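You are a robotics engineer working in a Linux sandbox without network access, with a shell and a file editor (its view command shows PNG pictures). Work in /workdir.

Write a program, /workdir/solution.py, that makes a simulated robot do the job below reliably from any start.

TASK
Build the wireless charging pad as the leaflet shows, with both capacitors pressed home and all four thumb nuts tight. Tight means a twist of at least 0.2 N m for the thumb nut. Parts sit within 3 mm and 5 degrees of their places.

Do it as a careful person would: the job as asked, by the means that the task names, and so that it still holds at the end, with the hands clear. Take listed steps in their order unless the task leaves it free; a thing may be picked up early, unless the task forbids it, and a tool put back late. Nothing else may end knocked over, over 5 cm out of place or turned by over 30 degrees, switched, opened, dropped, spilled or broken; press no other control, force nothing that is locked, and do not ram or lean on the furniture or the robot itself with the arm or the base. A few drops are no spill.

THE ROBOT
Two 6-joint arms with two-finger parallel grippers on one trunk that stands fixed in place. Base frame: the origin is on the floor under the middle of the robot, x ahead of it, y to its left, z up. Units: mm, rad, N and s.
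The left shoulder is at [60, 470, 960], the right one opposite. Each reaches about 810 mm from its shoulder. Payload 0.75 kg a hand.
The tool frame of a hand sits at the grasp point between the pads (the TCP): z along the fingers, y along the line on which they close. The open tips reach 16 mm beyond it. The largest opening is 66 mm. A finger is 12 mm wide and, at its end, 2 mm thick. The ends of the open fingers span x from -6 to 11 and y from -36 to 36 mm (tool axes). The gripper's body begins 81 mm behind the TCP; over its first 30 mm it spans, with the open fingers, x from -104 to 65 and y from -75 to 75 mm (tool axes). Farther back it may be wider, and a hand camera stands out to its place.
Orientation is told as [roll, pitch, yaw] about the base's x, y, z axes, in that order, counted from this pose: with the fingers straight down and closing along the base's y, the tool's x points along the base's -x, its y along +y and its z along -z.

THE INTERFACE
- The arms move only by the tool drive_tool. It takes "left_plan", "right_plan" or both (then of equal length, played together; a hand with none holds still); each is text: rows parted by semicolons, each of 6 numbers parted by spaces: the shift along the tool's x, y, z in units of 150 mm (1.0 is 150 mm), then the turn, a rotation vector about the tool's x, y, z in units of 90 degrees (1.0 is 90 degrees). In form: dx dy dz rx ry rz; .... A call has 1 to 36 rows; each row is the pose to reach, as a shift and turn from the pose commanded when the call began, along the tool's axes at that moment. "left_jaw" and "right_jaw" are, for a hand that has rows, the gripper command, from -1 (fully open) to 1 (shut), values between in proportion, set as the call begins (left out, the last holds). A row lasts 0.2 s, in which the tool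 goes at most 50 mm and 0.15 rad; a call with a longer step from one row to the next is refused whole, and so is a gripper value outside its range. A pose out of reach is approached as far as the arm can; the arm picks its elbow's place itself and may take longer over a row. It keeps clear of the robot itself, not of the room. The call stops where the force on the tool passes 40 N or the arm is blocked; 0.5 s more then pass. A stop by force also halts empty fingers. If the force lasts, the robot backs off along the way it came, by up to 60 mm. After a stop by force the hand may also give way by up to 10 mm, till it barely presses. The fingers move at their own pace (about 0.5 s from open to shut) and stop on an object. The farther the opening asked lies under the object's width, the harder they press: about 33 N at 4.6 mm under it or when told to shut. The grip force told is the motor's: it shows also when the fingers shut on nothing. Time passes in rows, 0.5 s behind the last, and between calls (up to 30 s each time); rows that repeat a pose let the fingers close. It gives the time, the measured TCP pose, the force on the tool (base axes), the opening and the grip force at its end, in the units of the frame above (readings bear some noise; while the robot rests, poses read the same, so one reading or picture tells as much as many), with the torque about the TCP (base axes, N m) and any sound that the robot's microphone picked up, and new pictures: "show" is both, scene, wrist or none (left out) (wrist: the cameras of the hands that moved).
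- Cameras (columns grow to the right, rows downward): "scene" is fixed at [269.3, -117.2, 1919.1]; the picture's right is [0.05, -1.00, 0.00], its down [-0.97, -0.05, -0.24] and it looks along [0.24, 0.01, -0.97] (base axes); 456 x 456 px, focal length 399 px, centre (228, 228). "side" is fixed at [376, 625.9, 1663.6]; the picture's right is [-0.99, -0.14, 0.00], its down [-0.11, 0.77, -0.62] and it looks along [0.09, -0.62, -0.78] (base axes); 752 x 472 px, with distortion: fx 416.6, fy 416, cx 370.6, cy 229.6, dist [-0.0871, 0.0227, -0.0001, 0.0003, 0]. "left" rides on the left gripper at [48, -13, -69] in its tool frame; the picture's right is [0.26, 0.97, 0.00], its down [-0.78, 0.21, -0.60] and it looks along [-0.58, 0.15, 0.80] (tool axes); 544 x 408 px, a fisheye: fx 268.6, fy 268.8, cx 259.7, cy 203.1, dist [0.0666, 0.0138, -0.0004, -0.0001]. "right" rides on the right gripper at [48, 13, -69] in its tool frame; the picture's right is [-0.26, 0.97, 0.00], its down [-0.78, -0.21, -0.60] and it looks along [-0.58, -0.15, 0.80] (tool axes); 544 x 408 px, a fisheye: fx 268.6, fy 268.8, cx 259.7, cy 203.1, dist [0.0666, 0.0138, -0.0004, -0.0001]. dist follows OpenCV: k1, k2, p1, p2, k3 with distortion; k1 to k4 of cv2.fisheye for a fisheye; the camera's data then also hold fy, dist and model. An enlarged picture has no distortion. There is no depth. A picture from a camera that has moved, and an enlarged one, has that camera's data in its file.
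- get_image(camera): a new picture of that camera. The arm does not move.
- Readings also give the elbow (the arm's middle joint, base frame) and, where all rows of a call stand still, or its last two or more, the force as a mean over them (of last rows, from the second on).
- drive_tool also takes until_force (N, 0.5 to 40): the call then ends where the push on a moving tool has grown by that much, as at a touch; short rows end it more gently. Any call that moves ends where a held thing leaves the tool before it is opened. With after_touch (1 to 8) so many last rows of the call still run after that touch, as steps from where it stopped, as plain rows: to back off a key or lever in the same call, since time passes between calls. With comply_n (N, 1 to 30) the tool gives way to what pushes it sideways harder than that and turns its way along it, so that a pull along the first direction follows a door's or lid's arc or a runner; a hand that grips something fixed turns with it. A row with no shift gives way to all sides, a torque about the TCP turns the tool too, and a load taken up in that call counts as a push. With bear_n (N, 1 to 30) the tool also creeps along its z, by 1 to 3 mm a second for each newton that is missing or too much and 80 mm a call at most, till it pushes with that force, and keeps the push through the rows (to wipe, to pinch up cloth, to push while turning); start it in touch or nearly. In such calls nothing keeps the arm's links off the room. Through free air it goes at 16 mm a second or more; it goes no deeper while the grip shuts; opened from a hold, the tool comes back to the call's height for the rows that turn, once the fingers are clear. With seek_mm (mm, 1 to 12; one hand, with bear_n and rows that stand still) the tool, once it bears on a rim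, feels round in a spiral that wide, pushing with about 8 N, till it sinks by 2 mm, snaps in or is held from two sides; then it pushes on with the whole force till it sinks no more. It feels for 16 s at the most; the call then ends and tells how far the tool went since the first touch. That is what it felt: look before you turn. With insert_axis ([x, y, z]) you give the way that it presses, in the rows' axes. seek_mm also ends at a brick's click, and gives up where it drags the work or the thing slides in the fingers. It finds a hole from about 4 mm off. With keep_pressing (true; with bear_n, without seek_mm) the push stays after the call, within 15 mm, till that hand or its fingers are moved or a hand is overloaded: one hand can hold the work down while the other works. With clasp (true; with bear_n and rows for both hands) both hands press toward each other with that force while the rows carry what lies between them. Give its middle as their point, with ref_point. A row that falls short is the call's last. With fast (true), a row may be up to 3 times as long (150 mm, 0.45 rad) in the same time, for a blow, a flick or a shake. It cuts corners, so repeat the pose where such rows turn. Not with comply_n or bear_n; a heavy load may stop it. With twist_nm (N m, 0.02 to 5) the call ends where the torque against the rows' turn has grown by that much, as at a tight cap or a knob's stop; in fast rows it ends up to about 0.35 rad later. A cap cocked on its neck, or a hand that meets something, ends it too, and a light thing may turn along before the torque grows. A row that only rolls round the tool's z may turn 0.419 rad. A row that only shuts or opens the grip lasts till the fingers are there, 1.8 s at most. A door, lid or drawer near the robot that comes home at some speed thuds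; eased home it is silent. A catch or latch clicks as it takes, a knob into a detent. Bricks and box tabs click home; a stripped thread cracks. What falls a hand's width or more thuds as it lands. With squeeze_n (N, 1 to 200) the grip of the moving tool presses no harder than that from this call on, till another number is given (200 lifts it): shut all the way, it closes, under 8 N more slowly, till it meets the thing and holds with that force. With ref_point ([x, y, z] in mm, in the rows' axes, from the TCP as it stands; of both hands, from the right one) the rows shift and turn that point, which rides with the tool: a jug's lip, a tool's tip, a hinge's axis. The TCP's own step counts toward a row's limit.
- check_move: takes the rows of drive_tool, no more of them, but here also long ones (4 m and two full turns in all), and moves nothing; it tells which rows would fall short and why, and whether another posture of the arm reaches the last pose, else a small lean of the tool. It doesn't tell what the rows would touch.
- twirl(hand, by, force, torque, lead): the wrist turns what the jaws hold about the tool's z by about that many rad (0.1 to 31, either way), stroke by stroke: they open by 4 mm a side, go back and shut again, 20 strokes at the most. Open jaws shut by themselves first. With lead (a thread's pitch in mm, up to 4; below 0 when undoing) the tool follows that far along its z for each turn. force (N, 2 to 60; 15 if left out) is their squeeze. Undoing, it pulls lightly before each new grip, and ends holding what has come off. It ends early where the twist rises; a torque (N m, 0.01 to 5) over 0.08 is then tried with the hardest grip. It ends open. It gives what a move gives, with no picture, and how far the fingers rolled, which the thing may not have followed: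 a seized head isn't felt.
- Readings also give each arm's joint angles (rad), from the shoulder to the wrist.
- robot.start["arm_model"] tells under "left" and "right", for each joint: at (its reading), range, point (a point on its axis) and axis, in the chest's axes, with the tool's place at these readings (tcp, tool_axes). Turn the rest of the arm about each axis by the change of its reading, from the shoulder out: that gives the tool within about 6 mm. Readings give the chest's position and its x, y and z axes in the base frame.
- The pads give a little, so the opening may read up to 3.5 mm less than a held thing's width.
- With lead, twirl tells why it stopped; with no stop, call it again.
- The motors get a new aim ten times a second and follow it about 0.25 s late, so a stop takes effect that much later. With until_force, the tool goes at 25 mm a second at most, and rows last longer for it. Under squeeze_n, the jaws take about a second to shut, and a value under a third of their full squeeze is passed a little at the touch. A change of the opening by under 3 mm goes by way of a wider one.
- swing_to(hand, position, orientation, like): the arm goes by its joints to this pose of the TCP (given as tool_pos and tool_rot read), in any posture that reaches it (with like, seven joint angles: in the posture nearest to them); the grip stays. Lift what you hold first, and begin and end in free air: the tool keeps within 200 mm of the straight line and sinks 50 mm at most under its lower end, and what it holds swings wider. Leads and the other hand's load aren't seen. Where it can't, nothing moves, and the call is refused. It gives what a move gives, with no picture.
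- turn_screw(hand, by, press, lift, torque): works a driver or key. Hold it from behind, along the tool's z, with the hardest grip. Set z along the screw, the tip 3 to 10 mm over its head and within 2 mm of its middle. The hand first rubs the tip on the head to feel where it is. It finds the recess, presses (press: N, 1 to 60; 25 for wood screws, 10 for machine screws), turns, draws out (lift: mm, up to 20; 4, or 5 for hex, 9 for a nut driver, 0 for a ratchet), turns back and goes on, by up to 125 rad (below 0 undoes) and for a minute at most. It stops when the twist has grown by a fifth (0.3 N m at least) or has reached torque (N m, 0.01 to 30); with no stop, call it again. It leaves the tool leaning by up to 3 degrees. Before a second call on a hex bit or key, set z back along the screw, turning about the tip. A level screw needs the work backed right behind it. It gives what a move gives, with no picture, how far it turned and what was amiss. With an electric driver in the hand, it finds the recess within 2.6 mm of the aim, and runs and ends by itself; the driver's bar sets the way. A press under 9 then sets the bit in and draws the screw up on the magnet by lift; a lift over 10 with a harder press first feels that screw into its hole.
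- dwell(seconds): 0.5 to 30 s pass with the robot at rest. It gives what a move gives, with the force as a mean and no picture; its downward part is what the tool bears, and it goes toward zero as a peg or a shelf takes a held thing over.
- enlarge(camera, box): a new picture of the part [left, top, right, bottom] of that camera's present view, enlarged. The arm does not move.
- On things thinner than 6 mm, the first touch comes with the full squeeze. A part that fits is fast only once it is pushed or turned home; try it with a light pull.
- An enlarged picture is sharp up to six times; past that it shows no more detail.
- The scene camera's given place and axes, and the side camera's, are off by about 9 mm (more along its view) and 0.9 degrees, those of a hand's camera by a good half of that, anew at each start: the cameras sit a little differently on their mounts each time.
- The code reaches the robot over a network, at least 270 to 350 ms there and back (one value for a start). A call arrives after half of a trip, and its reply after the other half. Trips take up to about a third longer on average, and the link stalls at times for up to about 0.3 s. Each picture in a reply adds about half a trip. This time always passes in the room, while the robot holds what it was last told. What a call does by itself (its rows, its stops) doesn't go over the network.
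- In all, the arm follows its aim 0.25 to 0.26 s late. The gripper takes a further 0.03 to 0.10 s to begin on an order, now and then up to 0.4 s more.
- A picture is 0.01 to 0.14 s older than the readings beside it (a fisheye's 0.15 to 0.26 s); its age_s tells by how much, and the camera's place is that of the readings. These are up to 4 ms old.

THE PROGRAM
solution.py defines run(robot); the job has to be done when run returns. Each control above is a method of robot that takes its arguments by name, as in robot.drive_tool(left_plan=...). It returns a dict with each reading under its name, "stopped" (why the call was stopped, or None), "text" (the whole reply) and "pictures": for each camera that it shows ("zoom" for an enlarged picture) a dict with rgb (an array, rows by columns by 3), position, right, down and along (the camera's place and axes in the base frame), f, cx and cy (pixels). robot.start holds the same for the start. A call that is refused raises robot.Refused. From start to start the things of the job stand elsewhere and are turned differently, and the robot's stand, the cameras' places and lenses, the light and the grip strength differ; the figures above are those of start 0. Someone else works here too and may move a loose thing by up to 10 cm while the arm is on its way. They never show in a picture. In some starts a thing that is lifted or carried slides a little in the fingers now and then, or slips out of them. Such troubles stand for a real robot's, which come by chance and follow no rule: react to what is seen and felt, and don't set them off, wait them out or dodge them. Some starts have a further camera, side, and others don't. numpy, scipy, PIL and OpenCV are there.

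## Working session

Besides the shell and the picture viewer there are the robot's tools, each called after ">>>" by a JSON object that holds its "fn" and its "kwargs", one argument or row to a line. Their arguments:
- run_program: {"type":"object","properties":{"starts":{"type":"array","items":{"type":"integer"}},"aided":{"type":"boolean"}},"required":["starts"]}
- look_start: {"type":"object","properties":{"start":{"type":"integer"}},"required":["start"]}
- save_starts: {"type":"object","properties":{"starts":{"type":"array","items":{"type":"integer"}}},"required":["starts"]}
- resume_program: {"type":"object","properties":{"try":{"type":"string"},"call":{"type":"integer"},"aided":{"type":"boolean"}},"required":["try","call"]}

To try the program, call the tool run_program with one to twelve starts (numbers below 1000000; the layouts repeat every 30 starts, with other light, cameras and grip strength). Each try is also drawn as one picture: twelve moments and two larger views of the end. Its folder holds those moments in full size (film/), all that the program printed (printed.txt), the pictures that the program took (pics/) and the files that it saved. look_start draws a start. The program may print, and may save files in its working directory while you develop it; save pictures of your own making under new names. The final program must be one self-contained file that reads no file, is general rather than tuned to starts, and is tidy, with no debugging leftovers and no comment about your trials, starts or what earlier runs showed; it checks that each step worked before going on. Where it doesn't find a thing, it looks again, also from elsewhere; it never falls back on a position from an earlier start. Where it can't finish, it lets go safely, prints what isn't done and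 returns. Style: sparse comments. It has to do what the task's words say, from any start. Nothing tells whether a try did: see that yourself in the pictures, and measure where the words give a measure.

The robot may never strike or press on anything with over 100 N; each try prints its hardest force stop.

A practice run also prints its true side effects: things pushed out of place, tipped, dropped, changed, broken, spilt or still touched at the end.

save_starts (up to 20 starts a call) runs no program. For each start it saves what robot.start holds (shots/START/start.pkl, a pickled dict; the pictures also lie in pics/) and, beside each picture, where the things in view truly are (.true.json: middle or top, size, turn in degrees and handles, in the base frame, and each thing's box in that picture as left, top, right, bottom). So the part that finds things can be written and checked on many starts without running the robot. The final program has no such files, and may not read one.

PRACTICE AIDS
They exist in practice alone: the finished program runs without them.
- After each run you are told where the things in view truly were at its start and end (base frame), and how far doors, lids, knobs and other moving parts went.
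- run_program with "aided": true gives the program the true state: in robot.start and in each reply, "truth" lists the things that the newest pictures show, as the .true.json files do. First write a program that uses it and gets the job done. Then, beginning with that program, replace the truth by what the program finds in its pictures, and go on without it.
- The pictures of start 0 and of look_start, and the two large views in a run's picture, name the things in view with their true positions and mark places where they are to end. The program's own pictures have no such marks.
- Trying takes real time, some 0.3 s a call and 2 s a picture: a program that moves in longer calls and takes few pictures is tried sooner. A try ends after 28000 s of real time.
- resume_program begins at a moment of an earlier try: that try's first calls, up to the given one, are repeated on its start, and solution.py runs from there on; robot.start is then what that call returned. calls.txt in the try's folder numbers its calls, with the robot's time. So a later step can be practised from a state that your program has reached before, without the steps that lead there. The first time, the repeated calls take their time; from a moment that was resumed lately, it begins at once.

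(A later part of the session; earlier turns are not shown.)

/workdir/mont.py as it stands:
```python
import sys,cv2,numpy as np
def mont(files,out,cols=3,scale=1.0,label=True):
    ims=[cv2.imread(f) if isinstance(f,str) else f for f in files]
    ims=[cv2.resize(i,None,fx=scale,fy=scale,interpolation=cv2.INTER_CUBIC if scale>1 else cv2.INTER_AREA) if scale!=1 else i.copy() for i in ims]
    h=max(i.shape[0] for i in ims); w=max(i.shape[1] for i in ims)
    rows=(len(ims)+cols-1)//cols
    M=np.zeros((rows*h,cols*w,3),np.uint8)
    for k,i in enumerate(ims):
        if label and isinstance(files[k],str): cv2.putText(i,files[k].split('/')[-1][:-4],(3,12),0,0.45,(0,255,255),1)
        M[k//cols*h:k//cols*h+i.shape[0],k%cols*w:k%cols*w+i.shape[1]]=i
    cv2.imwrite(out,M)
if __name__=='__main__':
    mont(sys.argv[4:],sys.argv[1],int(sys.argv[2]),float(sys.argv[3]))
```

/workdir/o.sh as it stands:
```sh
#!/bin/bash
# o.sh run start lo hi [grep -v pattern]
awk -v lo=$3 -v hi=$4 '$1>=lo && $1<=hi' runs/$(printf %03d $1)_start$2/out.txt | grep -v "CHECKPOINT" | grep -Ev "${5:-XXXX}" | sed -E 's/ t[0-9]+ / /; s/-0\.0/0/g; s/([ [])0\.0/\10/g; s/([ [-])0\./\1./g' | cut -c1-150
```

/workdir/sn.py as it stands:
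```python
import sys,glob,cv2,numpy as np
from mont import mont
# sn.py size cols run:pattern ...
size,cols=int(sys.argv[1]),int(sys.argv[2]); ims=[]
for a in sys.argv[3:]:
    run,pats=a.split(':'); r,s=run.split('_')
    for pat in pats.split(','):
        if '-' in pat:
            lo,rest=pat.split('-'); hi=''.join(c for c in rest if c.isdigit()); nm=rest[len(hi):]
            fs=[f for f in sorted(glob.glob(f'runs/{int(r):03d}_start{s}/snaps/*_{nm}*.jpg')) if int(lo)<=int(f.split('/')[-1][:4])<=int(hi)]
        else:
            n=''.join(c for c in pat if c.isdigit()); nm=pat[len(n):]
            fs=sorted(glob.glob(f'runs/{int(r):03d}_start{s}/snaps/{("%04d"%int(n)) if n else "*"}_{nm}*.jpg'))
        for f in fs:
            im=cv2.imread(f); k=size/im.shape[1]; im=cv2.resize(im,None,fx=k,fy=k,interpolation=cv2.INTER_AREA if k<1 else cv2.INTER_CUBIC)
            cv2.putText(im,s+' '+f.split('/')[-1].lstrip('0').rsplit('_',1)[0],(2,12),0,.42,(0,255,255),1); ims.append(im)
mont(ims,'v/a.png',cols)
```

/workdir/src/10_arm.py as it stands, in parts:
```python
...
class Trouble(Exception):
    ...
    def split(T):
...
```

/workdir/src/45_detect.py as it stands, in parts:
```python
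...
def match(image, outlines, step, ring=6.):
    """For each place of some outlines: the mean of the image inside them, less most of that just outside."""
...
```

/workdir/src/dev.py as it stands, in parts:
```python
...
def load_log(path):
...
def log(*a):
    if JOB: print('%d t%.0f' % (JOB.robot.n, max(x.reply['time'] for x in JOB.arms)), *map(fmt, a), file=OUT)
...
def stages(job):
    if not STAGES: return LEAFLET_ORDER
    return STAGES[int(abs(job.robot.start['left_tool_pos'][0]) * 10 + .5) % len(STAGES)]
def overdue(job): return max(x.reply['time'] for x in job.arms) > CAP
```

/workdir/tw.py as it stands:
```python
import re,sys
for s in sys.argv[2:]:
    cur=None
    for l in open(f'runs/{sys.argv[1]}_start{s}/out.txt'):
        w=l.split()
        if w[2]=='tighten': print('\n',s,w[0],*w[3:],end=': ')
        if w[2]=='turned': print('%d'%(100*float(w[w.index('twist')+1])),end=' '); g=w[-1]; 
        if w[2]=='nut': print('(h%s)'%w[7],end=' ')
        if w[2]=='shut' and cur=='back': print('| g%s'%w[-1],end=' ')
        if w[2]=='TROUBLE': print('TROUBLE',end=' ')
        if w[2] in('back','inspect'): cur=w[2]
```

```bash
cd /workdir && python3 sn.py 400 4 21_6:32f,414r 21_16:441b,479h,481h,515h && cp v/a.png v/b.png; ./o.sh 21 16 471 560 'home|base|skew|routes' | cut -c1-125 | head -120 | grep -v "^5[01].* held" | head -90
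```

```text
471 inspect spacer .84 338 [.5 1.1 -1.0 -.5 -.3 0]
471 carry spacer r(345,-348,748 t90) w16 l42 q1.75 g9 -> r(321,-22,771 t0) w16 l48 q0.96 g9 seat
473 refit spacer .84 215 True [0 1.6 .3 -.1 0 -.5]
475 reached [.9 -.3 -.1 -.3 -.1 0]
476 shut 14.40 of 16 32.80
476 held .74 90 [-.6 0 -.4 -.4 .1 .5] w 14.4
479 held .81 127 [.3 .1 -.4 .4 .1 -.3] w 14.4
480 held .81 127 [0 0 .1 .3 .2 -.3] w 14.4
480 lined up [0 0] [2.4 -.8 73.9 -.2 0 .1]
481 held .81 127 [0 0 -.1 .1 0 -.1] w 14.4
481 lined up [0 0] [-1.1 .5 72.1 -.1 0 -.1]
482 lower 52.50 [-1.6 -.3 72.0 -.1 .1 0] [.5 -.4 2.0]
483 held .81 127 [0 0 -.1 .2 -.2 -.2] w 14.4
484 held .80 127 [0 0 0 .2 0 -.1] w 14.4
484 lined up [.3 0] [.6 .1 91.8 -.1 .2 .3]
485 lower 52.50 [.6 -.5 74.5 -.1 .2 .3] [1.3 1.8 2.6]
486 held .81 127 [0 0 0 -.2 0 .3] w 14.4
487 held .81 127 [0 0 0 -.2 0 .1] w 14.4
487 lined up [0 -.3] [.6 .3 113.1 -.2 0 0]
488 lower 52.50 [.4 .4 74.5 -.2 -.2 -.1] [.8 .5 2.3]
489 held .81 127 [0 0 0 .1 -.1 -.1] w 14.4
490 held .81 127 [0 0 .1 .4 .1 -.3] w 14.4
490 lined up [-.3 -.6] [.4 -.6 132.6 -.4 .1 1.2]
491 lower 52.50 [-.5 -1.8 75.4 -.3 -.1 .7] [.7 2.2 1.0]
492 held .81 127 [0 0 -.1 .1 -.1 -.1] w 14.4
493 held .81 127 [0 0 0 -.3 .1 .3] w 14.4
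493 lined up [-.3 .3] [1.2 -.4 152.4 -.2 .3 .4]
494 held .81 127 [0 0 .1 .2 .1 -.3] w 14.4
494 lined up [-.3 .3] [1.5 .3 152.0 -.5 .3 1.1]
495 held .81 127 [0 0 0 .4 -.1 -.3] w 14.4
495 lined up [-.3 .3] [1.1 .4 153.5 -.4 .3 1.2]
496 lower 52.50 [0 -.1 74.7 -.3 .1 .8] [.8 1.6 .9]
497 held .82 127 [0 0 0 -.3 0 .3] w 14.4
498 held .80 127 [0 0 -.1 -.4 -.1 .3] w 14.4
498 lined up [-.6 -.3] [2.1 1.0 172.0 -.5 .5 .4]
499 held .81 127 [0 0 0 .3 0 -.3] w 14.4
499 lined up [-.6 -.3] [2.4 .3 168.5 -1.1 .2 1.5]
500 lined up [-.6 -.3] [2.0 -.2 168.3 -.9 .3 1.4]
501 lined up [-.6 -.3] [2.4 .9 171.4 -.5 .2 .2]
502 lower 52.50 [-.3 -.7 75.5 -.1 -.1 -.6] [.2 1.5 1.4]
504 lined up [-.6 -.3] [2.3 1.4 181.7 -1.5 .4 2.0]
505 lined up [-.6 -.3] [1.2 1.6 185.0 -.9 .6 -.9]
506 lined up [-.6 -.3] [2.4 1.3 185.2 -1.2 .5 .6]
507 lined up [-.6 -.3] [2.2 1.7 183.7 -1.3 .6 1.4]
508 lower 52.50 [0 -.7 74.4 -.4 -.2 .5] [1.5 2.0 1.9]
510 lined up [-.6 -.3] [2.3 1.3 197.4 -1.2 .6 .5]
511 lined up [-.6 -.3] [2.6 2.5 194.6 -1.2 .7 1.9]
512 lined up [-.6 -.3] [2.3 1.7 197.5 -.9 .7 1.8]
513 lined up [-.6 -.3] [2.1 2.8 202.9 -.5 .4 1.6]
514 lower 52.50 [.3 -1.4 74.5 -.5 -.2 .6] [-.5 .7 2.2]
516 lined up [-.6 -.3] [2.6 2.6 212.0 -1.8 .9 2.1]
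517 lined up [-.6 -.3] [2.2 2.7 211.0 -1.5 .9 1.5]
518 lined up [-.6 -.3] [2.6 2.4 211.5 -1.6 .8 1.6]
519 lined up [-.6 -.3] [2.1 2.5 212.5 -1.5 .9 1.5]
521 lower 52.50 [-.2 -.4 72.4 -.5 -.1 .4] [.8 .1 1.5]
522 held .78 127 [0 0 -.1 -.2 -.2 .2] w 14.4
523 held .80 127 [0 0 .1 -.1 .3 .1] w 14.4
523 lined up [-.6 -.3] [2.3 4.0 217.9 -1.8 .6 1.8]
524 held .81 127 [-.1 -.1 .1 .4 0 -.2] w 14.4
524 lined up [-.6 -.3] [2.8 3.8 218.5 -1.4 .8 2.1]
525 held .82 127 [0 0 0 0 0 0] w 14.4
525 lined up [-.6 -.3] [1.8 3.7 221.7 -1.1 1.1 1.7]
526 held .81 127 [0 0 0 -.3 0 .2] w 14.4
526 lined up [-.6 -.3] [1.3 3.5 220.3 -1.2 1.1 1.4]
528 lower 52.50 [-.7 0 72.9 -.3 0 0] [.6 1.3 1.5]
530 held .80 127 [0 0 -.2 -.2 0 .2] w 14.4
533 down [18.4 120.2 81.3 1.6 -.2 17.9]
535 HEARD thud, thud, thud, thud
536 refit spacer 00 0 True [0 0 0 0 0 0]
541 found spacer .47/1.01 (305,59,759 t90)
546 refit spacer .36 524 True [.7 -4.5 0 0 0 7.6]
546 carry thumb nut r(349,-175,752 t0) w25 l0 q1.64 g9 -> r(392,-178,752 t0) w25 l0 q1.50 g9 stop
548 refit thumb nut .64 208 True [5.2 -1.3 0 0 0 0]
552 refit spacer .31 571 True [.3 .2 0 0 0 4.6]
555 found spacer
```

View /workdir/v/b.png

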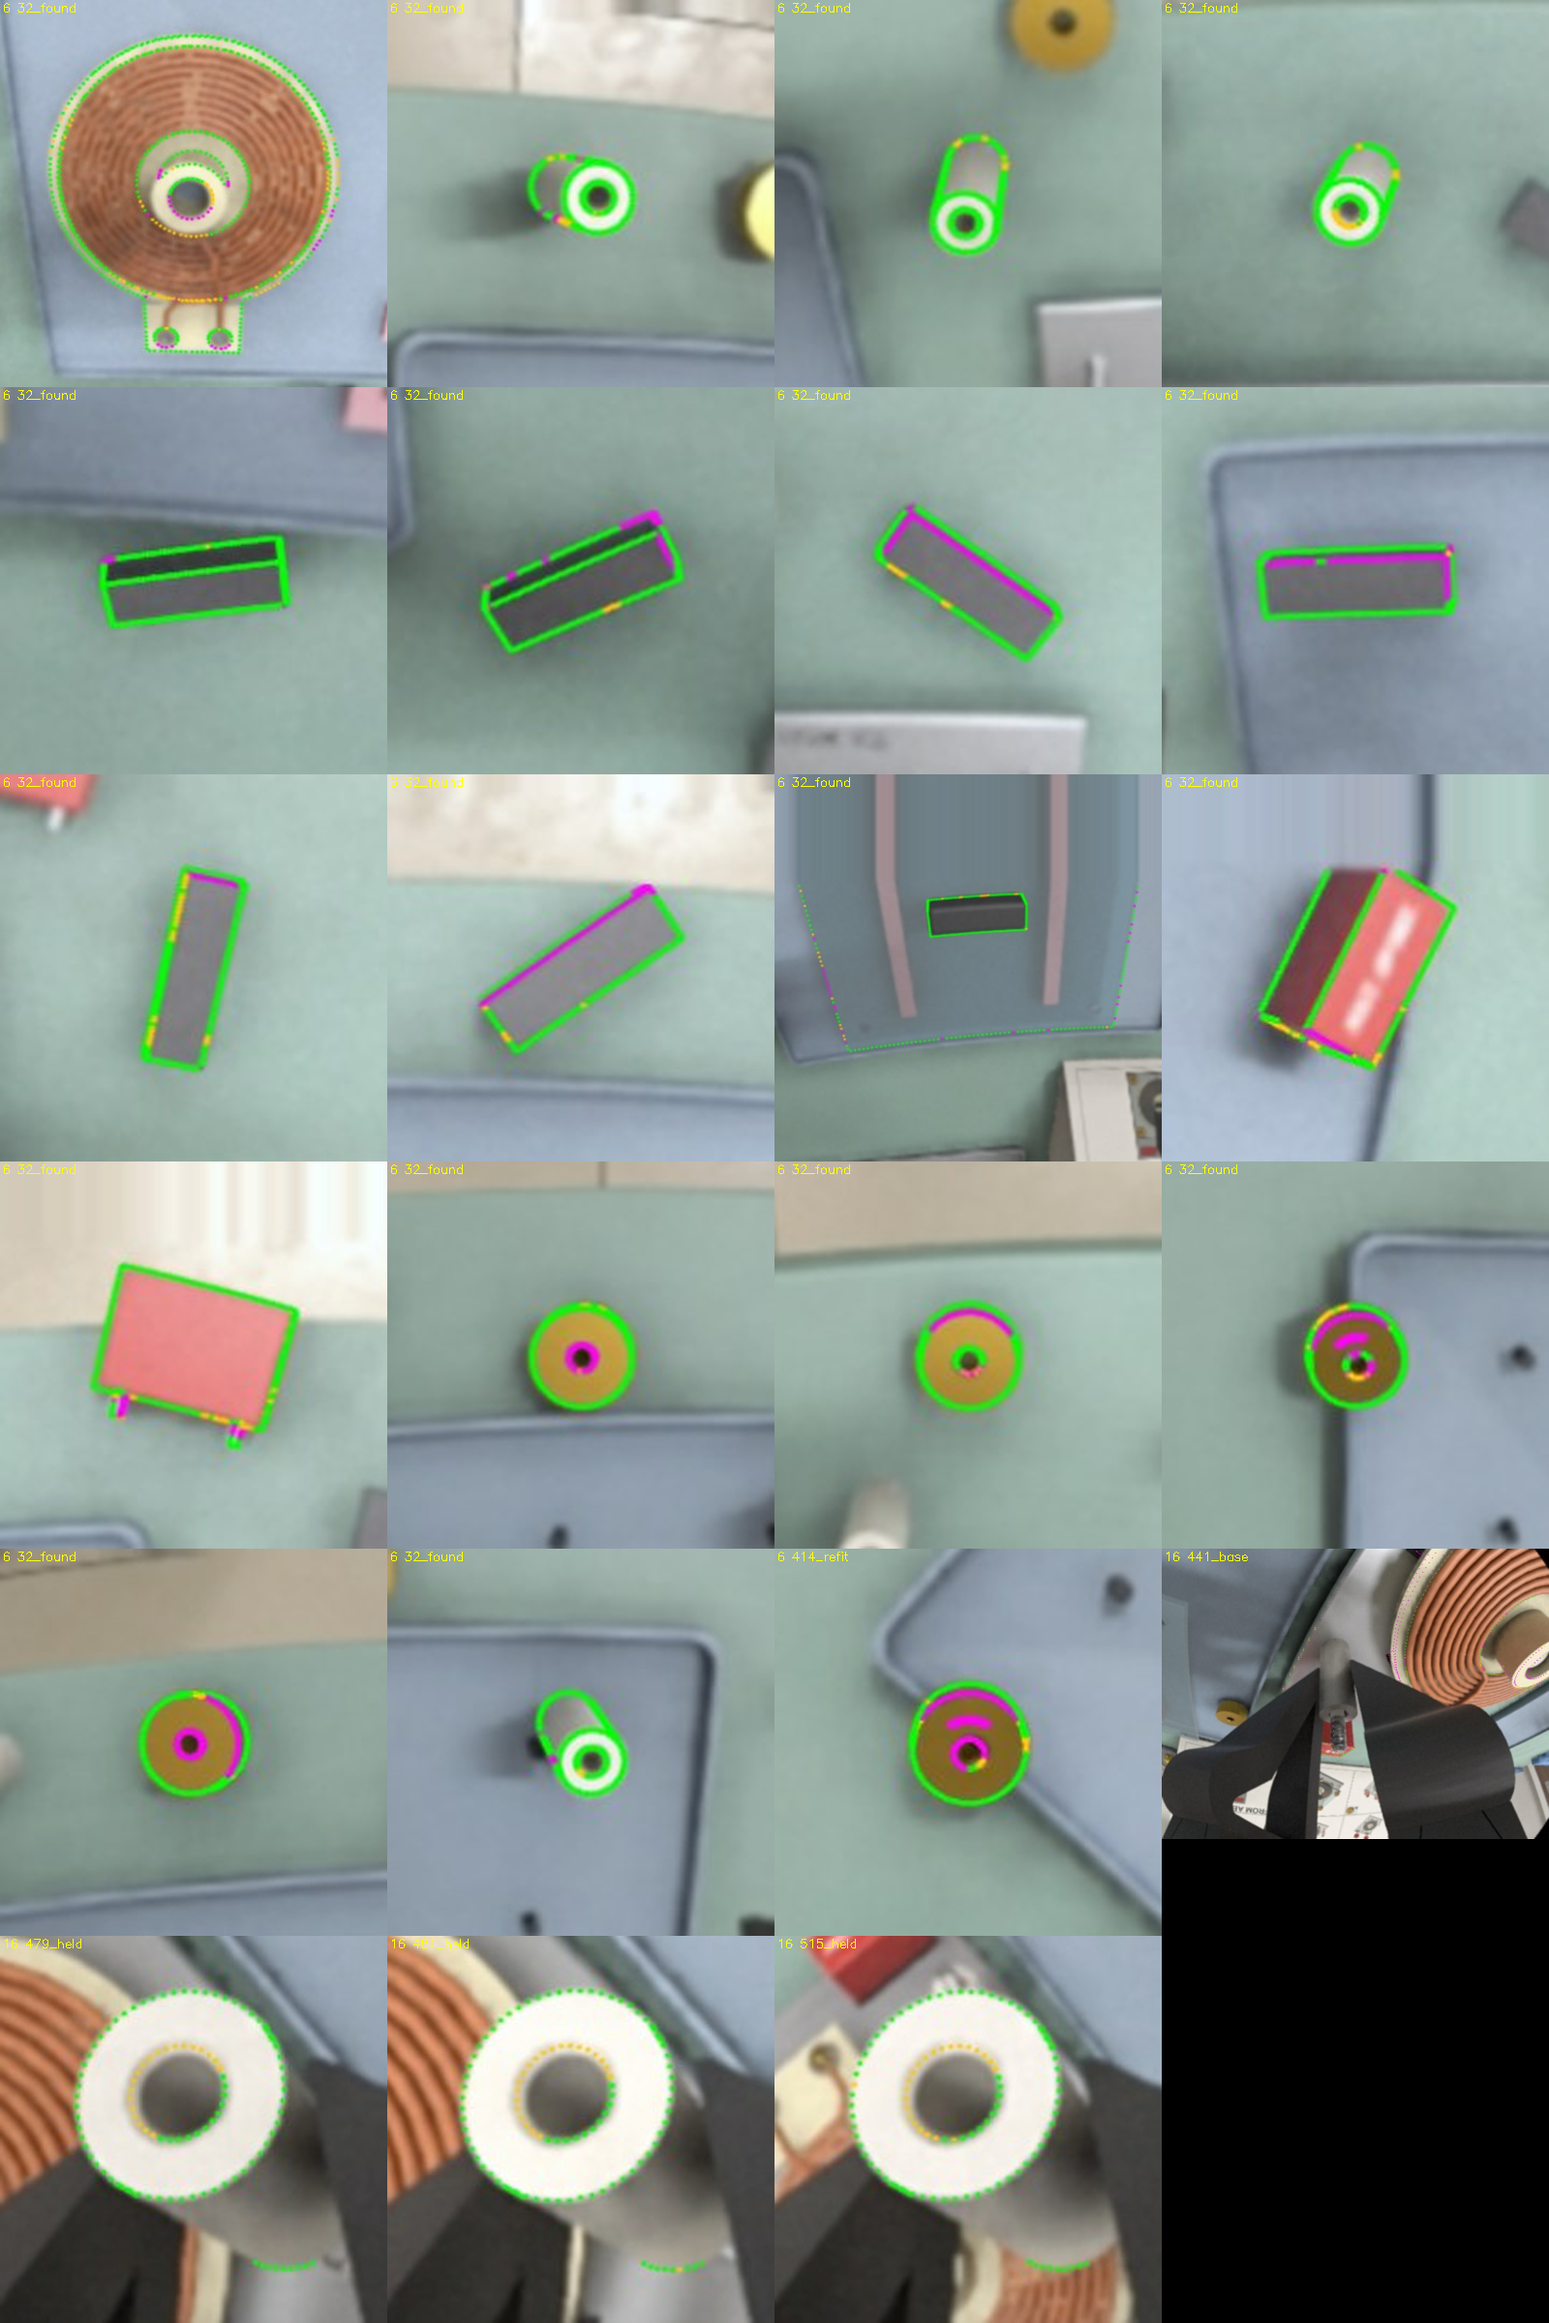

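```bash
cd /workdir && cat > u2.py <<'EOF'
exec(open('cx.py').read())
L=load_log('runs/021_start16/log.pkl')
for e in L:
    if e['n'] in (478,479,480,482,485):
        r=e['r']; print(e['n'],r['text'][:150].replace('\n',' | '))
        print('   ',r['right_joint angles'],r['right_elbow'],r['right_tool_pos'],r['right_tool_rot'],r['stopped'], r['left_tool_pos'])
print(L[480]['r']['text'][-700:])
for j in L[0]['r']['arm_model']['right']['joints'] if 'joints' in L[0]['r']['arm_model']['right'] else [L[0]['r']['arm_model']['right']]: print(j)
import re,collections
C=collections.Counter()
for f in glob.glob('runs/021_start*/log.pkl'):
    for e in load_log(f):
        for line in e['r']['text'].split('\n'):
            if not re.match(r'^(left|right)_|^time|^chest',line): C[re.sub(r'[-\d.]+','#',line)[:170]]+=1
for k,v in C.most_common(25): print(v,k)
EOF
OMP_NUM_THREADS=1 python3 u2.py
```

```text
478 time: 1380.0 | left_tool_pos: [293.8, 460.7, 999.6] | left_tool_rot: [0.075, -0.002, 0.012] | left_wrist_force: [0.4, -0.8, -0.5] | left_moment: [-0.02, -0.01
    [1.335, 0.775, 0.0, 1.3, -0.822, 1.429, -0.585] [118.8, -224.0, 1133.0] [311.9, -42.3, 855.9] [-0.448, 0.751, 2.02] None [293.8, 460.7, 999.6]
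479 time: 1382.8 | left_tool_pos: [293.8, 460.7, 999.6] | left_tool_rot: [0.075, -0.002, 0.012] | left_wrist_force: [0.4, 0.5, 0.1] | left_mean force: [0.38, -0.1
    [1.375, 0.84, 0.0, 1.162, -0.869, 1.433, -1.087] [111.1, -212.0, 1116.0] [306.9, -1.9, 863.5] [-0.045, 0.878, 2.702] None [293.8, 460.7, 999.6]
480 time: 1385.5 | left_tool_pos: [293.8, 460.7, 999.6] | left_tool_rot: [0.075, -0.002, 0.012] | left_wrist_force: [0.1, 0.6, 0.2] | left_moment: [0.04, 0.01, 0.
    [1.372, 0.867, 0.0, 1.148, -0.857, 1.429, -1.075] [113.0, -208.0, 1109.0] [307.2, -2.0, 850.0] [-0.037, 0.867, 2.695] None [293.8, 460.7, 999.6]
482 time: 1390.5 | left_tool_pos: [293.8, 460.7, 999.6] | left_tool_rot: [0.075, -0.002, 0.012] | left_wrist_force: [1.6, -0.3, -0.4] | left_moment: [-0.01, 0.0, 
    [1.377, 0.873, 0.0, 1.145, -0.853, 1.433, -1.066] [111.9, -206.9, 1107.0] [303.9, -1.4, 848.1] [-0.039, 0.866, 2.688] None [293.8, 460.7, 999.6]
485 time: 1397.8 | left_tool_pos: [293.8, 460.8, 999.6] | left_tool_rot: [0.075, -0.002, 0.012] | left_wrist_force: [0.5, -0.5, -0.7] | left_moment: [0.0, 0.02, 0
    [1.374, 0.873, 0.0, 1.138, -0.855, 1.44, -1.07] [112.0, -206.9, 1107.1] [305.9, -1.4, 850.7] [-0.04, 0.869, 2.683] None [293.8, 460.8, 999.6]
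t_joint angles: [0.105, -0.389, 0.0, 2.166, -0.077, 1.374, 0.131]
left_elbow: [2.0, 475.9, 1260.0]
right_tool_pos: [307.2, -2.0, 850.0]
right_tool_rot: [-0.037, 0.867, 2.695]
right_wrist_force: [0.8, 2.3, 1.9]
right_moment: [-0.12, -0.02, 0.02]
right_gripper_width: 14.4
right_grip_force: 33.1
right_joint angles: [1.372, 0.867, 0.0, 1.148, -0.857, 1.429, -1.075]
right_elbow: [113.0, -208.0, 1109.0]
right hand out of reach, approached as far as the arm can: row 8 (row 8: the arm would meet the robot's body; short by 5.0 mm and 0.0 rad)
right joints allow a turn about the tool's z of: [4.014, 0.0]
chest position: [-0.1, 0.2, 960.1]
chest axes: [[1.0, 0.0, 0.0], [0.0, 1.0, 0.0], [0.0, 0.0, 1.0]]
{'at': [0.88436, 0.17069, 0.0, 1.34617, -0.00157, 1.64672, 0.88069], 'range': [[-3.05433, 3.05433], [-1.81514, 1.22173], [0.0, 0.0], [0.03491, 3.10669], [-3.05433, 3.05433], [-1.8326, 2.19911], [-3.05433, 3.05433]], 'point': [[60.0, -470.0, -48.1], [60.0, -470.0, 0.0], [60.0, -470.0, 0.0], [129.5, -385.2, 285.5], [256.0, -230.7, 296.3], [319.3, -153.5, 301.7], [318.0, -155.3, 197.0]], 'axis': [[0.0, 0.0, 1.0], [-0.7736, 0.6337, 0.0], [0.0, 0.0, 0.0], [-0.7736, 0.6337, 0.0], [0.6328, 0.7724, 0.0539], [-0.7735, 0.6338, -0.0016], [-0.0128, -0.0181, -0.9998]], 'slides': [False, False, False, False, False, False, False], 'tcp': [316.8, -157.1, 102.0], 'tool_axes': [[-0.9999, -0.0028, 0.012], [-0.003, 0.9998, -0.018], [-0.012, -0.0181, -0.9998]]}
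4176 left joints allow a turn about the tool's z of: [#, #]
2050 right joints allow a turn about the tool's z of: [#, #]
21 right hand out of reach, approached as far as the arm can: row # (row #: joint # at its end (# is at the shoulder); short by # mm and # rad)
12 right hand out of reach, approached as far as the arm can: row # (row #: the arm would meet the robot's body; short by # mm and # rad)
9 right hand out of reach, approached as far as the arm can: row # (row #: the arm is stretched; short by # mm and # rad)
9 left hand out of reach, approached as far as the arm can: row # (row #: joint # at its end (# is at the shoulder); short by # mm and # rad)
4 left hand out of reach, approached as far as the arm can: row # (row #: the arm would meet the other arm; short by # mm and # rad)
3 heard: snap
3 stopped in row # (right hand): the held thing left the tool; the commanded pose is now the measured one
2 the left wrist leant on something, up to # N
2 left hand out of reach, approached as far as the arm can: row # (row #: the arm is stretched; short by # mm and # rad)
2 right hand out of reach, approached as far as the arm can: row # (row #: the arm can't take that pose from this posture; short by # mm and # rad)
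1 heard: thud, thud, thud, thud
1 stopped in row # (left hand): the held thing left the tool; the commanded pose is now the measured one
```

```bash
cd /workdir && cat > u3.py <<'EOF'
exec(open('cx.py').read())
import re
for f in sorted(glob.glob('runs/%s_start*/log.pkl'%sys.argv[1])):
    for e in load_log(f):
        r=e['r']
        for line in r['text'].split('\n'):
            if 'out of reach' in line or 'leant' in line or 'stopped' in line or ('heard' in line and 'snap' not in line):
                s='left' if 'left' in line else 'right'
                if f.split('/')[1].endswith('16') and 483<e['n']<530: continue
                print(f.split('/')[1][4:],e['n'],len(e['kw'].get(s+'_plan','').split(';')),re.sub(r'.*can: ','',line)[:110],s[0],np.array(r[s+'_joint angles'])[[0,1,3,4,5,6]],np.round(r[s+'_tool_pos']))
                keys=list(r.keys())
print(keys)
EOF
OMP_NUM_THREADS=1 python3 u3.py 021 | cut -c1-220
```

```text
start16 480 12 row 8 (row 8: the arm would meet the robot's body; short by 5.0 mm and 0.0 rad) r [ 1.37  0.87  1.15 -0.86  1.43 -1.07] [307.  -2. 850.]
start16 482 6 row 1 (row 1: the arm would meet the robot's body; short by 4.0 mm and 0.0 rad) r [ 1.38  0.87  1.15 -0.85  1.43 -1.07] [304.  -1. 848.]
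start16 530 27 row 1 (row 1: the arm is stretched; short by 4.0 mm and 0.0 rad) r [ 1.38  0.87  0.3  -0.95  1.95 -1.73] [ 305.   10. 1099.]
start16 533 32 row 17 (row 17: the arm would meet the robot's body; short by 5.0 mm and 0.0 rad) r [ 1.38  0.87  1.16 -0.87  1.38 -1.07] [307.   7. 849.]
start16 534 10 row 5 (row 5: the arm is stretched; short by 23.0 mm and 0.017 rad) r [ 1.42  0.99  0.26 -0.9   1.8  -1.72] [ 296.   64. 1040.]
start16 535 4 heard: thud, thud, thud, thud r [ 1.42  1.    0.25 -0.91  1.8  -1.72] [ 296.   64. 1036.]
start16 536 13 row 1 (row 1: the arm is stretched; short by 39.0 mm and 0.035 rad) r [ 1.42  1.01  0.24 -0.91  1.81 -1.74] [ 296.   64. 1037.]
start16 537 33 row 1 (row 1: the arm is stretched; short by 36.0 mm and 0.0 rad) r [ 1.42  1.04  0.25 -0.91  1.79 -1.72] [ 297.   70. 1018.]
start16 538 36 row 13 (row 13: joint 6 at its end (1 is at the shoulder); short by 5.0 mm and 0.157 rad) r [ 1.42  0.26  1.46 -0.62  0.96 -3.05] [ 232.   35. 1042.]
start16 542 36 row 2 (row 2: joint 6 at its end (1 is at the shoulder); short by 8.0 mm and 0.175 rad) r [ 1.48  0.38  1.36 -0.83  1.07  3.05] [ 240.   51. 1031.]
start16 543 9 row 2 (row 2: joint 6 at its end (1 is at the shoulder); short by 29.0 mm and 0.07 rad) r [ 1.48  0.37  1.47 -0.84  0.98  3.06] [ 233.   48. 1002.]
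start16 546 14 the left wrist leant on something, up to 27 N l [ 1.07  0.44  1.38 -0.08  1.37  0.87] [296.  72. 933.]
start16 547 19 the left wrist leant on something, up to 23 N l [ 0.1  -0.38  2.16 -0.07  1.37  0.12] [ 296.  460. 1000.]
start16 548 35 row 1 (row 1: joint 6 at its end (1 is at the shoulder); short by 9.0 mm and 0.052 rad) r [ 1.46  0.38  1.36 -0.85  1.04  3.06] [ 246.   55. 1037.]
start16 549 36 row 1 (row 1: joint 6 at its end (1 is at the shoulder); short by 26.0 mm and 0.122 rad) r [ 1.46  0.38  1.34 -0.85  1.06  3.06] [ 248.   55. 1042.]
start16 550 23 row 17 (row 17: the arm would meet the other arm; short by 18.0 mm and 0.087 rad) l [ 0.99  0.33  1.53 -0.1   1.3  -0.64] [315. 113. 939.]
start16 551 14 row 7 (row 7: the arm would meet the other arm; short by 5.0 mm and 0.07 rad) l [ 1.01  0.3   1.57 -0.09  1.29 -0.05] [302. 115. 941.]
start16 552 16 row 10 (row 10: the arm would meet the other arm; short by 9.0 mm and 0.122 rad) l [ 1.01  0.29  1.58 -0.09  1.29  0.56] [300. 118. 943.]
start16 555 17 row 15 (row 15: the arm would meet the other arm; short by 3.0 mm and 0.035 rad) l [ 1.01  0.29  1.6  -0.09  1.27  0.52] [301. 120. 936.]
start16 559 12 row 2 (row 2: the arm is stretched; short by 9.0 mm and 0.035 rad) l [ 0.38  0.91  0.32 -0.12  1.92 -0.44] [ 584.  286. 1000.]
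start16 560 22 row 1 (row 1: the arm is stretched; short by 6.0 mm and 0.052 rad) l [ 0.38  0.93  0.31 -0.12  1.93 -0.49] [583. 287. 994.]
start16 563 18 row 5 (row 5: joint 5 at its end (1 is at the shoulder); short by 9.0 mm and 0.035 rad) l [ 0.45 -0.13  1.39 -0.33  2.19 -1.13] [ 301.  412. 1175.]
start16 564 33 row 1 (row 1: joint 6 at its end (1 is at the shoulder); short by 21.0 mm and 0.087 rad) r [ 1.45  0.4   1.25 -0.86  1.11  3.06] [ 258.   60. 1063.]
start16 565 36 row 1 (row 1: joint 6 at its end (1 is at the shoulder); short by 8.0 mm and 0.14 rad) r [ 1.45  0.41  1.23 -0.86  1.12  3.06] [ 259.   61. 1066.]
start16 566 36 row 1 (row 1: joint 6 at its end (1 is at the shoulder); short by 14.0 mm and 0.122 rad) r [ 1.45  0.42  1.22 -0.86  1.14  3.06] [ 260.   62. 1068.]
start16 568 36 row 1 (row 1: joint 6 at its end (1 is at the shoulder); short by 20.0 mm and 0.122 rad) r [ 1.45  0.42  1.19 -0.85  1.15  3.06] [ 261.   64. 1072.]
start16 570 36 row 1 (row 1: joint 6 at its end (1 is at the shoulder); short by 18.0 mm and 0.105 rad) r [ 1.45  0.45  1.11 -0.85  1.2   3.06] [ 265.   68. 1082.]
start16 572 36 row 3 (row 3: the arm is stretched; short by 46.0 mm and 0.14 rad) r [ 1.45  0.81  0.25 -0.91  1.56  2.95] [ 285.   88. 1166.]
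start16 574 36 row 1 (row 1: the arm is stretched; short by 32.0 mm and 0.122 rad) r [ 1.45  0.81  0.26 -0.92  1.57  2.96] [ 286.   88. 1162.]
start16 576 36 row 1 (row 1: joint 6 at its end (1 is at the shoulder); short by 32.0 mm and 0.14 rad) r [ 1.48  0.66  0.85 -1.06  1.23  3.06] [ 280.  115. 1088.]
start16 578 36 row 1 (row 1: joint 6 at its end (1 is at the shoulder); short by 14.0 mm and 0.122 rad) r [ 1.48  0.67  0.82 -1.06  1.25  3.06] [ 280.  114. 1098.]
start16 580 36 row 1 (row 1: joint 6 at its end (1 is at the shoulder); short by 5.0 mm and 0.052 rad) r [ 1.49  0.69  0.84 -1.16  1.25  3.06] [ 280.  117. 1096.]
start16 582 36 row 8 (row 8: the arm is stretched; short by 5.0 mm and 0.052 rad) r [ 1.46  1.1   0.28 -1.75  1.52  2.76] [ 324.   96. 1134.]
start16 584 36 row 1 (row 1: the arm is stretched; short by 14.0 mm and 0.14 rad) r [ 1.46  1.12  0.28 -1.76  1.53  2.77] [ 323.   98. 1125.]
start16 586 36 row 9 (row 9: joint 2 at its end (1 is at the shoulder); short by 11.0 mm and 0.105 rad) r [ 1.29  1.22  0.32 -2.66  1.68  2.71] [ 305.   57. 1194.]
start16 589 36 row 10 (row 10: the arm is stretched; short by 14.0 mm and 0.087 rad) r [ 1.49  1.13  0.35 -1.38  0.95 -1.37] [ 277.  229. 1042.]
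start16 590 5 row 1 (row 1: joint 2 at its end (1 is at the shoulder); short by 4.0 mm and 0.017 rad) r [ 1.49  1.15  0.3  -1.37  0.96 -1.4 ] [ 278.  229. 1043.]
start16 591 31 row 1 (row 1: joint 5 at its end (1 is at the shoulder); short by 15.0 mm and 0.122 rad) l [ 0.45 -0.13  1.38 -0.33  2.19 -1.15] [ 302.  411. 1176.]
start16 592 29 row 1 (row 1: joint 5 at its end (1 is at the shoulder); short by 32.0 mm and 0.105 rad) l [ 0.45 -0.1   1.35 -0.35  2.19 -1.21] [ 310.  411. 1178.]
start16 593 29 row 1 (row 1: joint 5 at its end (1 is at the shoulder); short by 25.0 mm and 0.14 rad) l [ 0.45 -0.1   1.35 -0.36  2.19 -1.22] [ 311.  412. 1179.]
start16 594 31 row 1 (row 1: joint 5 at its end (1 is at the shoulder); short by 26.0 mm and 0.122 rad) l [ 0.45 -0.1   1.34 -0.36  2.19 -1.24] [ 312.  412. 1180.]
start16 595 31 row 1 (row 1: joint 5 at its end (1 is at the shoulder); short by 32.0 mm and 0.122 rad) l [ 0.45 -0.1   1.34 -0.37  2.19 -1.25] [ 313.  414. 1181.]
start16 596 31 row 1 (row 1: joint 5 at its end (1 is at the shoulder); short by 35.0 mm and 0.14 rad) l [ 0.45 -0.1   1.34 -0.37  2.19 -1.27] [ 314.  415. 1181.]
start16 597 31 row 1 (row 1: joint 5 at its end (1 is at the shoulder); short by 29.0 mm and 0.122 rad) l [ 0.44 -0.1   1.34 -0.38  2.19 -1.29] [ 314.  415. 1181.]
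start16 598 30 row 1 (row 1: joint 5 at its end (1 is at the shoulder); short by 22.0 mm and 0.122 rad) l [ 0.44 -0.1   1.34 -0.38  2.19 -1.29] [ 314.  416. 1182.]
start16 600 23 row 4 (row 4: joint 6 at its end (1 is at the shoulder); short by 4.0 mm and 0.052 rad) r [ 0.44  0.37  2.11 -0.33  0.02  2.17] [ 484. -270.  823.]
start16 601 36 row 1 (row 1: joint 6 at its end (1 is at the shoulder); short by 31.0 mm and 0.122 rad) r [ 0.45  0.37  2.11 -0.35  0.02  2.2 ] [ 484. -270.  823.]
start16 603 36 row 1 (row 1: joint 6 at its end (1 is at the shoulder); short by 21.0 mm and 0.122 rad) r [ 0.45  0.37  2.11 -0.42  0.02  2.29] [ 483. -270.  823.]
start16 605 36 row 1 (row 1: joint 6 at its end (1 is at the shoulder); short by 13.0 mm and 0.122 rad) r [ 0.45  0.37  2.11 -0.48  0.03  2.38] [ 482. -270.  822.]
start16 607 36 row 1 (row 1: the arm can't take that pose from this posture; short by 11.0 mm and 0.122 rad) r [ 0.45  0.37  2.11 -0.54  0.03  2.44] [ 483. -270.  823.]
start16 609 36 row 1 (row 1: the arm can't take that pose from this posture; short by 13.0 mm and 0.122 rad) r [ 0.45  0.37  2.11 -0.55  0.03  2.47] [ 484. -269.  823.]
start16 611 36 row 1 (row 1: joint 6 at its end (1 is at the shoulder); short by 7.0 mm and 0.105 rad) r [ 0.45  0.38  2.09 -0.73  0.04  2.71] [ 488. -268.  824.]
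start16 613 36 row 1 (row 1: joint 6 at its end (1 is at the shoulder); short by 14.0 mm and 0.122 rad) r [ 0.45  0.38  2.09 -0.8   0.04  2.79] [ 489. -267.  823.]
start2 360 30 stopped in row 30 (left hand): the held thing left the tool; the commanded pose is now the measured one l [ 0.83  0.84  1.08 -0.07  1.17 -1.6 ] [446.  70. 814.]
start7 329 1 stopped in row 24 (right hand): the held thing left the tool; the commanded pose is now the measured one l [ 0.08 -0.4   2.18  0.07  1.4   0.07] [ 283.  438. 1000.]
start7 336 1 stopped in row 17 (right hand): the held thing left the tool; the commanded pose is now the measured one l [ 0.08 -0.4   2.18  0.07  1.4   0.07] [ 283.  438. 1000.]
start7 343 1 stopped in row 19 (right hand): the held thing left the tool; the commanded pose is now the measured one l [ 0.08 -0.4   2.18  0.07  1.4   0.07] [ 283.  438. 1000.]
['stopped', 'text', 'time', 'left_tool_pos', 'left_tool_rot', 'left_wrist_force', 'left_moment', 'left_gripper_width', 'left_grip_force', 'left_joint angles', 'left_elbow', 'right_tool_pos', 'right_tool_rot', 'right_wris
```

```bash
cd /workdir && ls runs/021_start2 runs/021_start2/film | head -50; tail -5 runs/021_start2/printed.txt
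```

```text
runs/021_start2:
calls.txt
film
film.png
log.pkl
out.txt
pics
printed.txt
snaps
solution.py

runs/021_start2/film:
00_0s.png
01_46s.png
02_91s.png
03_121s.png
04_190s.png
05_274s.png
06_387s.png
07_532s.png
08_737s.png
09_867s.png
10_1026s.png
11_1148s.png
```

View /workdir/runs/021_start2/film.png

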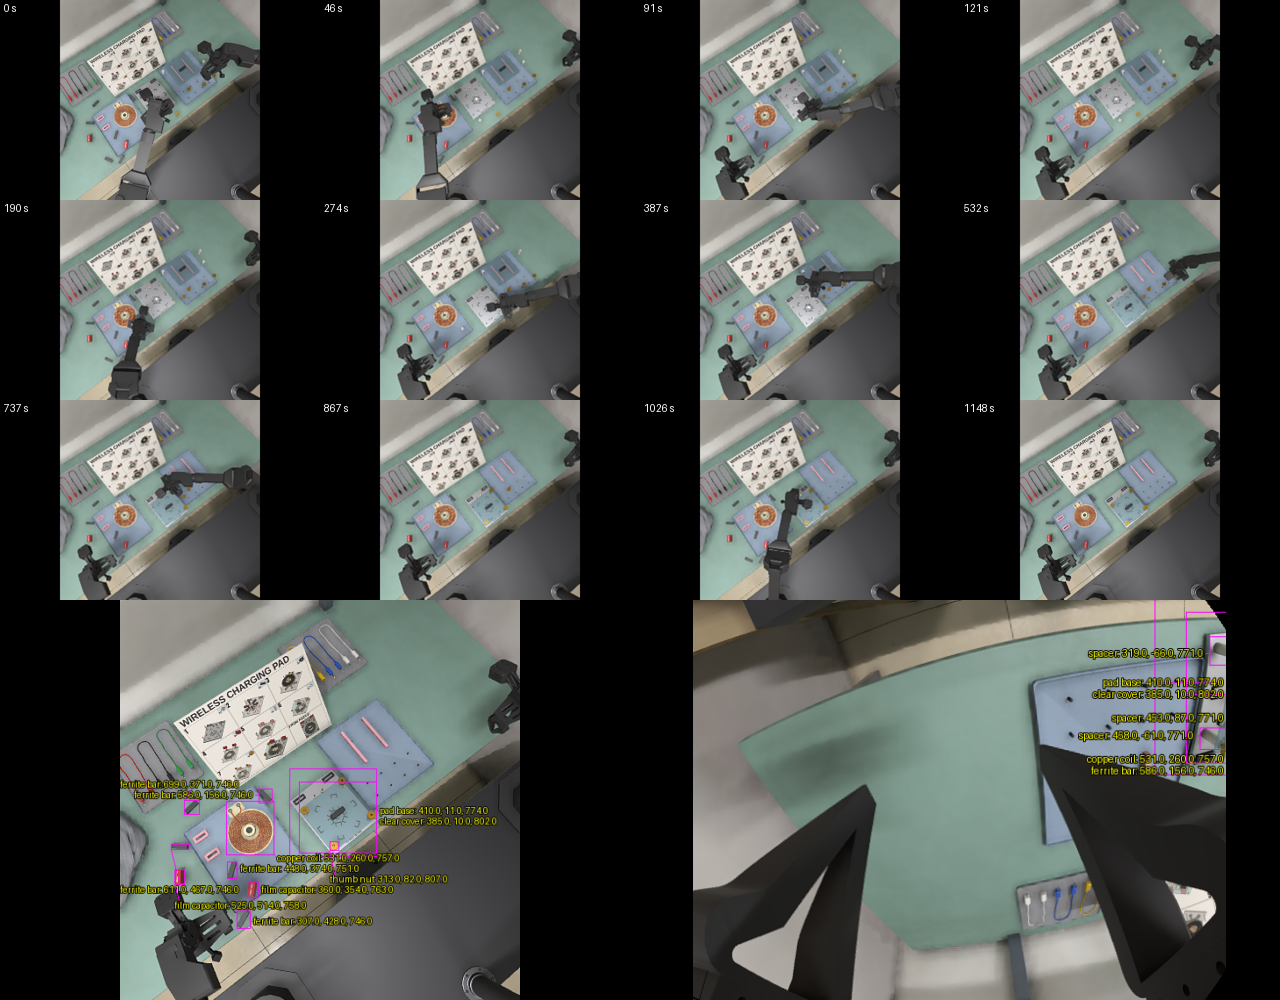

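```bash
cd /workdir && ./o.sh 21 7 322 337 'base |home' | cut -c1-150; cat > u4.py <<'EOF'
exec(open('cx.py').read())
L=load_log('runs/021_start7/log.pkl')
for e in L:
    if 327<=e['n']<=333:
        r=e['r']; print(e['n'],e['name'],r['time'],r['right_tool_pos'],r['right_tool_rot'],r['right_wrist_force'],r['right_moment'],r['right_gripper_width'], e['kw'].get('right_plan','').split(';')[-1])
EOF
python3 u4.py; python3 tw.py 021 0 9 | cut -c1-260 | head -30
```

```text
322 back 9 [-1.3 1.0 0 .1 -.1 -.1]
322 nut .72 204 [0 0 1.2 0 0 0]
323 turned [-.6 -.7 -.6 -.2 0 0] lag [-4.8 -36.0 -6.9 2.2 2.1 3.4] M [-3.0 -1.0 6.0] F [9.1 9.4 .5] twist 06 w 24.0 g 7
324 back 10 [0 1.2 -.6 .2 0 -.1]
325 turned [-2.0 -1.4 .1 -.6 .3 .3] lag [-6.4 -36.6 -3.0 1.4 -10.3 6.7] M [-14.0 8.0 8.0] F [7.2 7.6 -.4] twist 08 w 24.0 g 8
326 back 11 [-.8 1.9 -.1 0 .1 0]
327 turned [-2.4 -1.3 .2 -.6 .5 .5] lag [-5.9 -36.1 -3.6 -1.3 -11.2 11.0] M [-23.0 12.0 11.0] F [5.1 6.8 1.5] twist .11 w 24.0 g 7
328 back 12 [-1.3 .7 -1.1 0 0 0]
328 nut .72 204 [0 0 -.1 0 0 0]
329 TROUBLE the right arm was stopped: stopped in row 24 (right hand): the held thing left the tool; the commanded pose is now the measured one
332 tighten right 25 lean 0
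333 nut .28 203 [0 0 7.4 0 0 0]
335 reached [-.4 .2 -.3 .2 0 -.1]
336 TROUBLE the right arm was stopped: stopped in row 17 (right hand): the held thing left the tool; the commanded pose is now the measured one
327 drive_tool 1043.0 [457.9, -63.8, 813.8] [-0.024, -0.028, 0.441] [5.1, 6.8, 1.5] [-0.23, 0.12, 0.11] 24.0  0.046808 0.008618 0.007135 0.001531 -0.006130 -1.994366
328 drive_tool 1047.4 [452.7, -64.0, 814.0] [0.017, 0.036, -2.709] [5.1, 5.8, -2.5] [0.02, -0.08, -0.07] 38.9  0.046893 0.008160 -0.007115 -0.001531 0.006130 1.994366
329 drive_tool 1053.2 [456.3, -56.2, 815.4] [-0.049, -0.024, 1.319] [1.6, 2.1, -0.1] [-0.07, 0.06, -0.09] 21.9  0.033798 0.011814 0.010073 0.002679 -0.004485 -1.988777
330 drive_tool 1055.1 [455.8, -56.7, 815.3] [-0.047, -0.021, 1.323] [-2.8, -3.0, 0.7] [0.08, 0.0, -0.08] 31.9  0.000000 0.000000 0.000000 0.000000 0.000000 0.000000
331 drive_tool 1057.7 [457.1, -51.9, 898.5] [-0.061, -0.045, 1.328] [0.8, 0.0, -3.7] [0.01, -0.05, -0.04] 31.9  -0.057667 -0.033564 -0.646635 0.016087 -0.028807 -0.001292
332 swing_to 1058.7 [457.5, -51.9, 901.5] [-0.063, -0.047, 1.328] [-2.1, -1.7, -0.8] [-0.03, 0.11, -0.01] 31.9 
333 drive_tool 1064.2 [452.9, -64.7, 858.5] [-0.002, 0.047, 3.039] [1.5, 2.1, 1.8] [-0.07, 0.06, -0.08] 65.9  0.134965 0.028031 0.323289 -0.042816 0.012807 -1.092306

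 0 242 right 25 lean 0: (h5.1) 14 (h5.7) | g33.60 13 14 11 10 11 11 4 9 12 12 8 12 12 13 10 14 12 8 10 
 0 288 right 18 lean 15: (h5.9) 5 (h5.5) 6 7 11 (h4.4) 3 7 9 (h3.4) 7 5 0 (h2.4) 6 4 2 (h1.3) 7 4 5 (h0.1) 9 13 | g32.70 24 28 28 23 24 20 27 15 10 5 16 26 30 33 34 36 32 30 27 
 0 368 left 25 lean 0: (h6.6) 13 (h6.0) 13 | g32.90 12 10 12 9 10 13 10 8 13 9 11 9 8 17 11 14 13 11 11 
 0 420 left 14 lean 33: (h6.1) 4 (h5.8) 0 3 2 (h5.0) 4 3 0 (h4.1) 5 -1 -1 (h3.3) 5 3 11 (h2.5) 5 14 | g33.30 -3 4 20 -1 -2 -9 10 -8 -1 -7 -2 -1 -2 -2 -6 -9 -6 -6 -5 
 9 239 right 25 lean 0: (h4.8) 13 (h5.1) | g23.70 10 12 5 10 7 6 7 11 8 9 7 7 14 10 10 8 12 9 10 
 9 284 right 25 lean 0: (h4.5) 15 (h5.4) | g24.30 10 13 13 3 8 5 16 13 10 8 14 6 8 7 13 15 6 14 8 
 9 331 left 25 lean 0: (h6.9) 7 (h5.9) 7 11 7 (h4.4) 7 8 9 (h2.8) 12 11 2 (h1.4) 10 10 15 (h0.1) | g23.70 11 9 20 19 19 21 24 25 34 25 24 27 26 21 25 15 15 14 8 
 9 401 left 18 lean 18: (h6.4) 6 (h5.8) 1 10 4 (h4.7) 8 3 7 (h3.6) 3 10 3 (h2.7) 5 5 11 (h1.7) 8 6 6 (h0.7) 12 12 13 (h-0.0) | g23.80 19 25 19 28 24 22 19 21 16 25 13 11 7 12 23 26 32 20 22 
```

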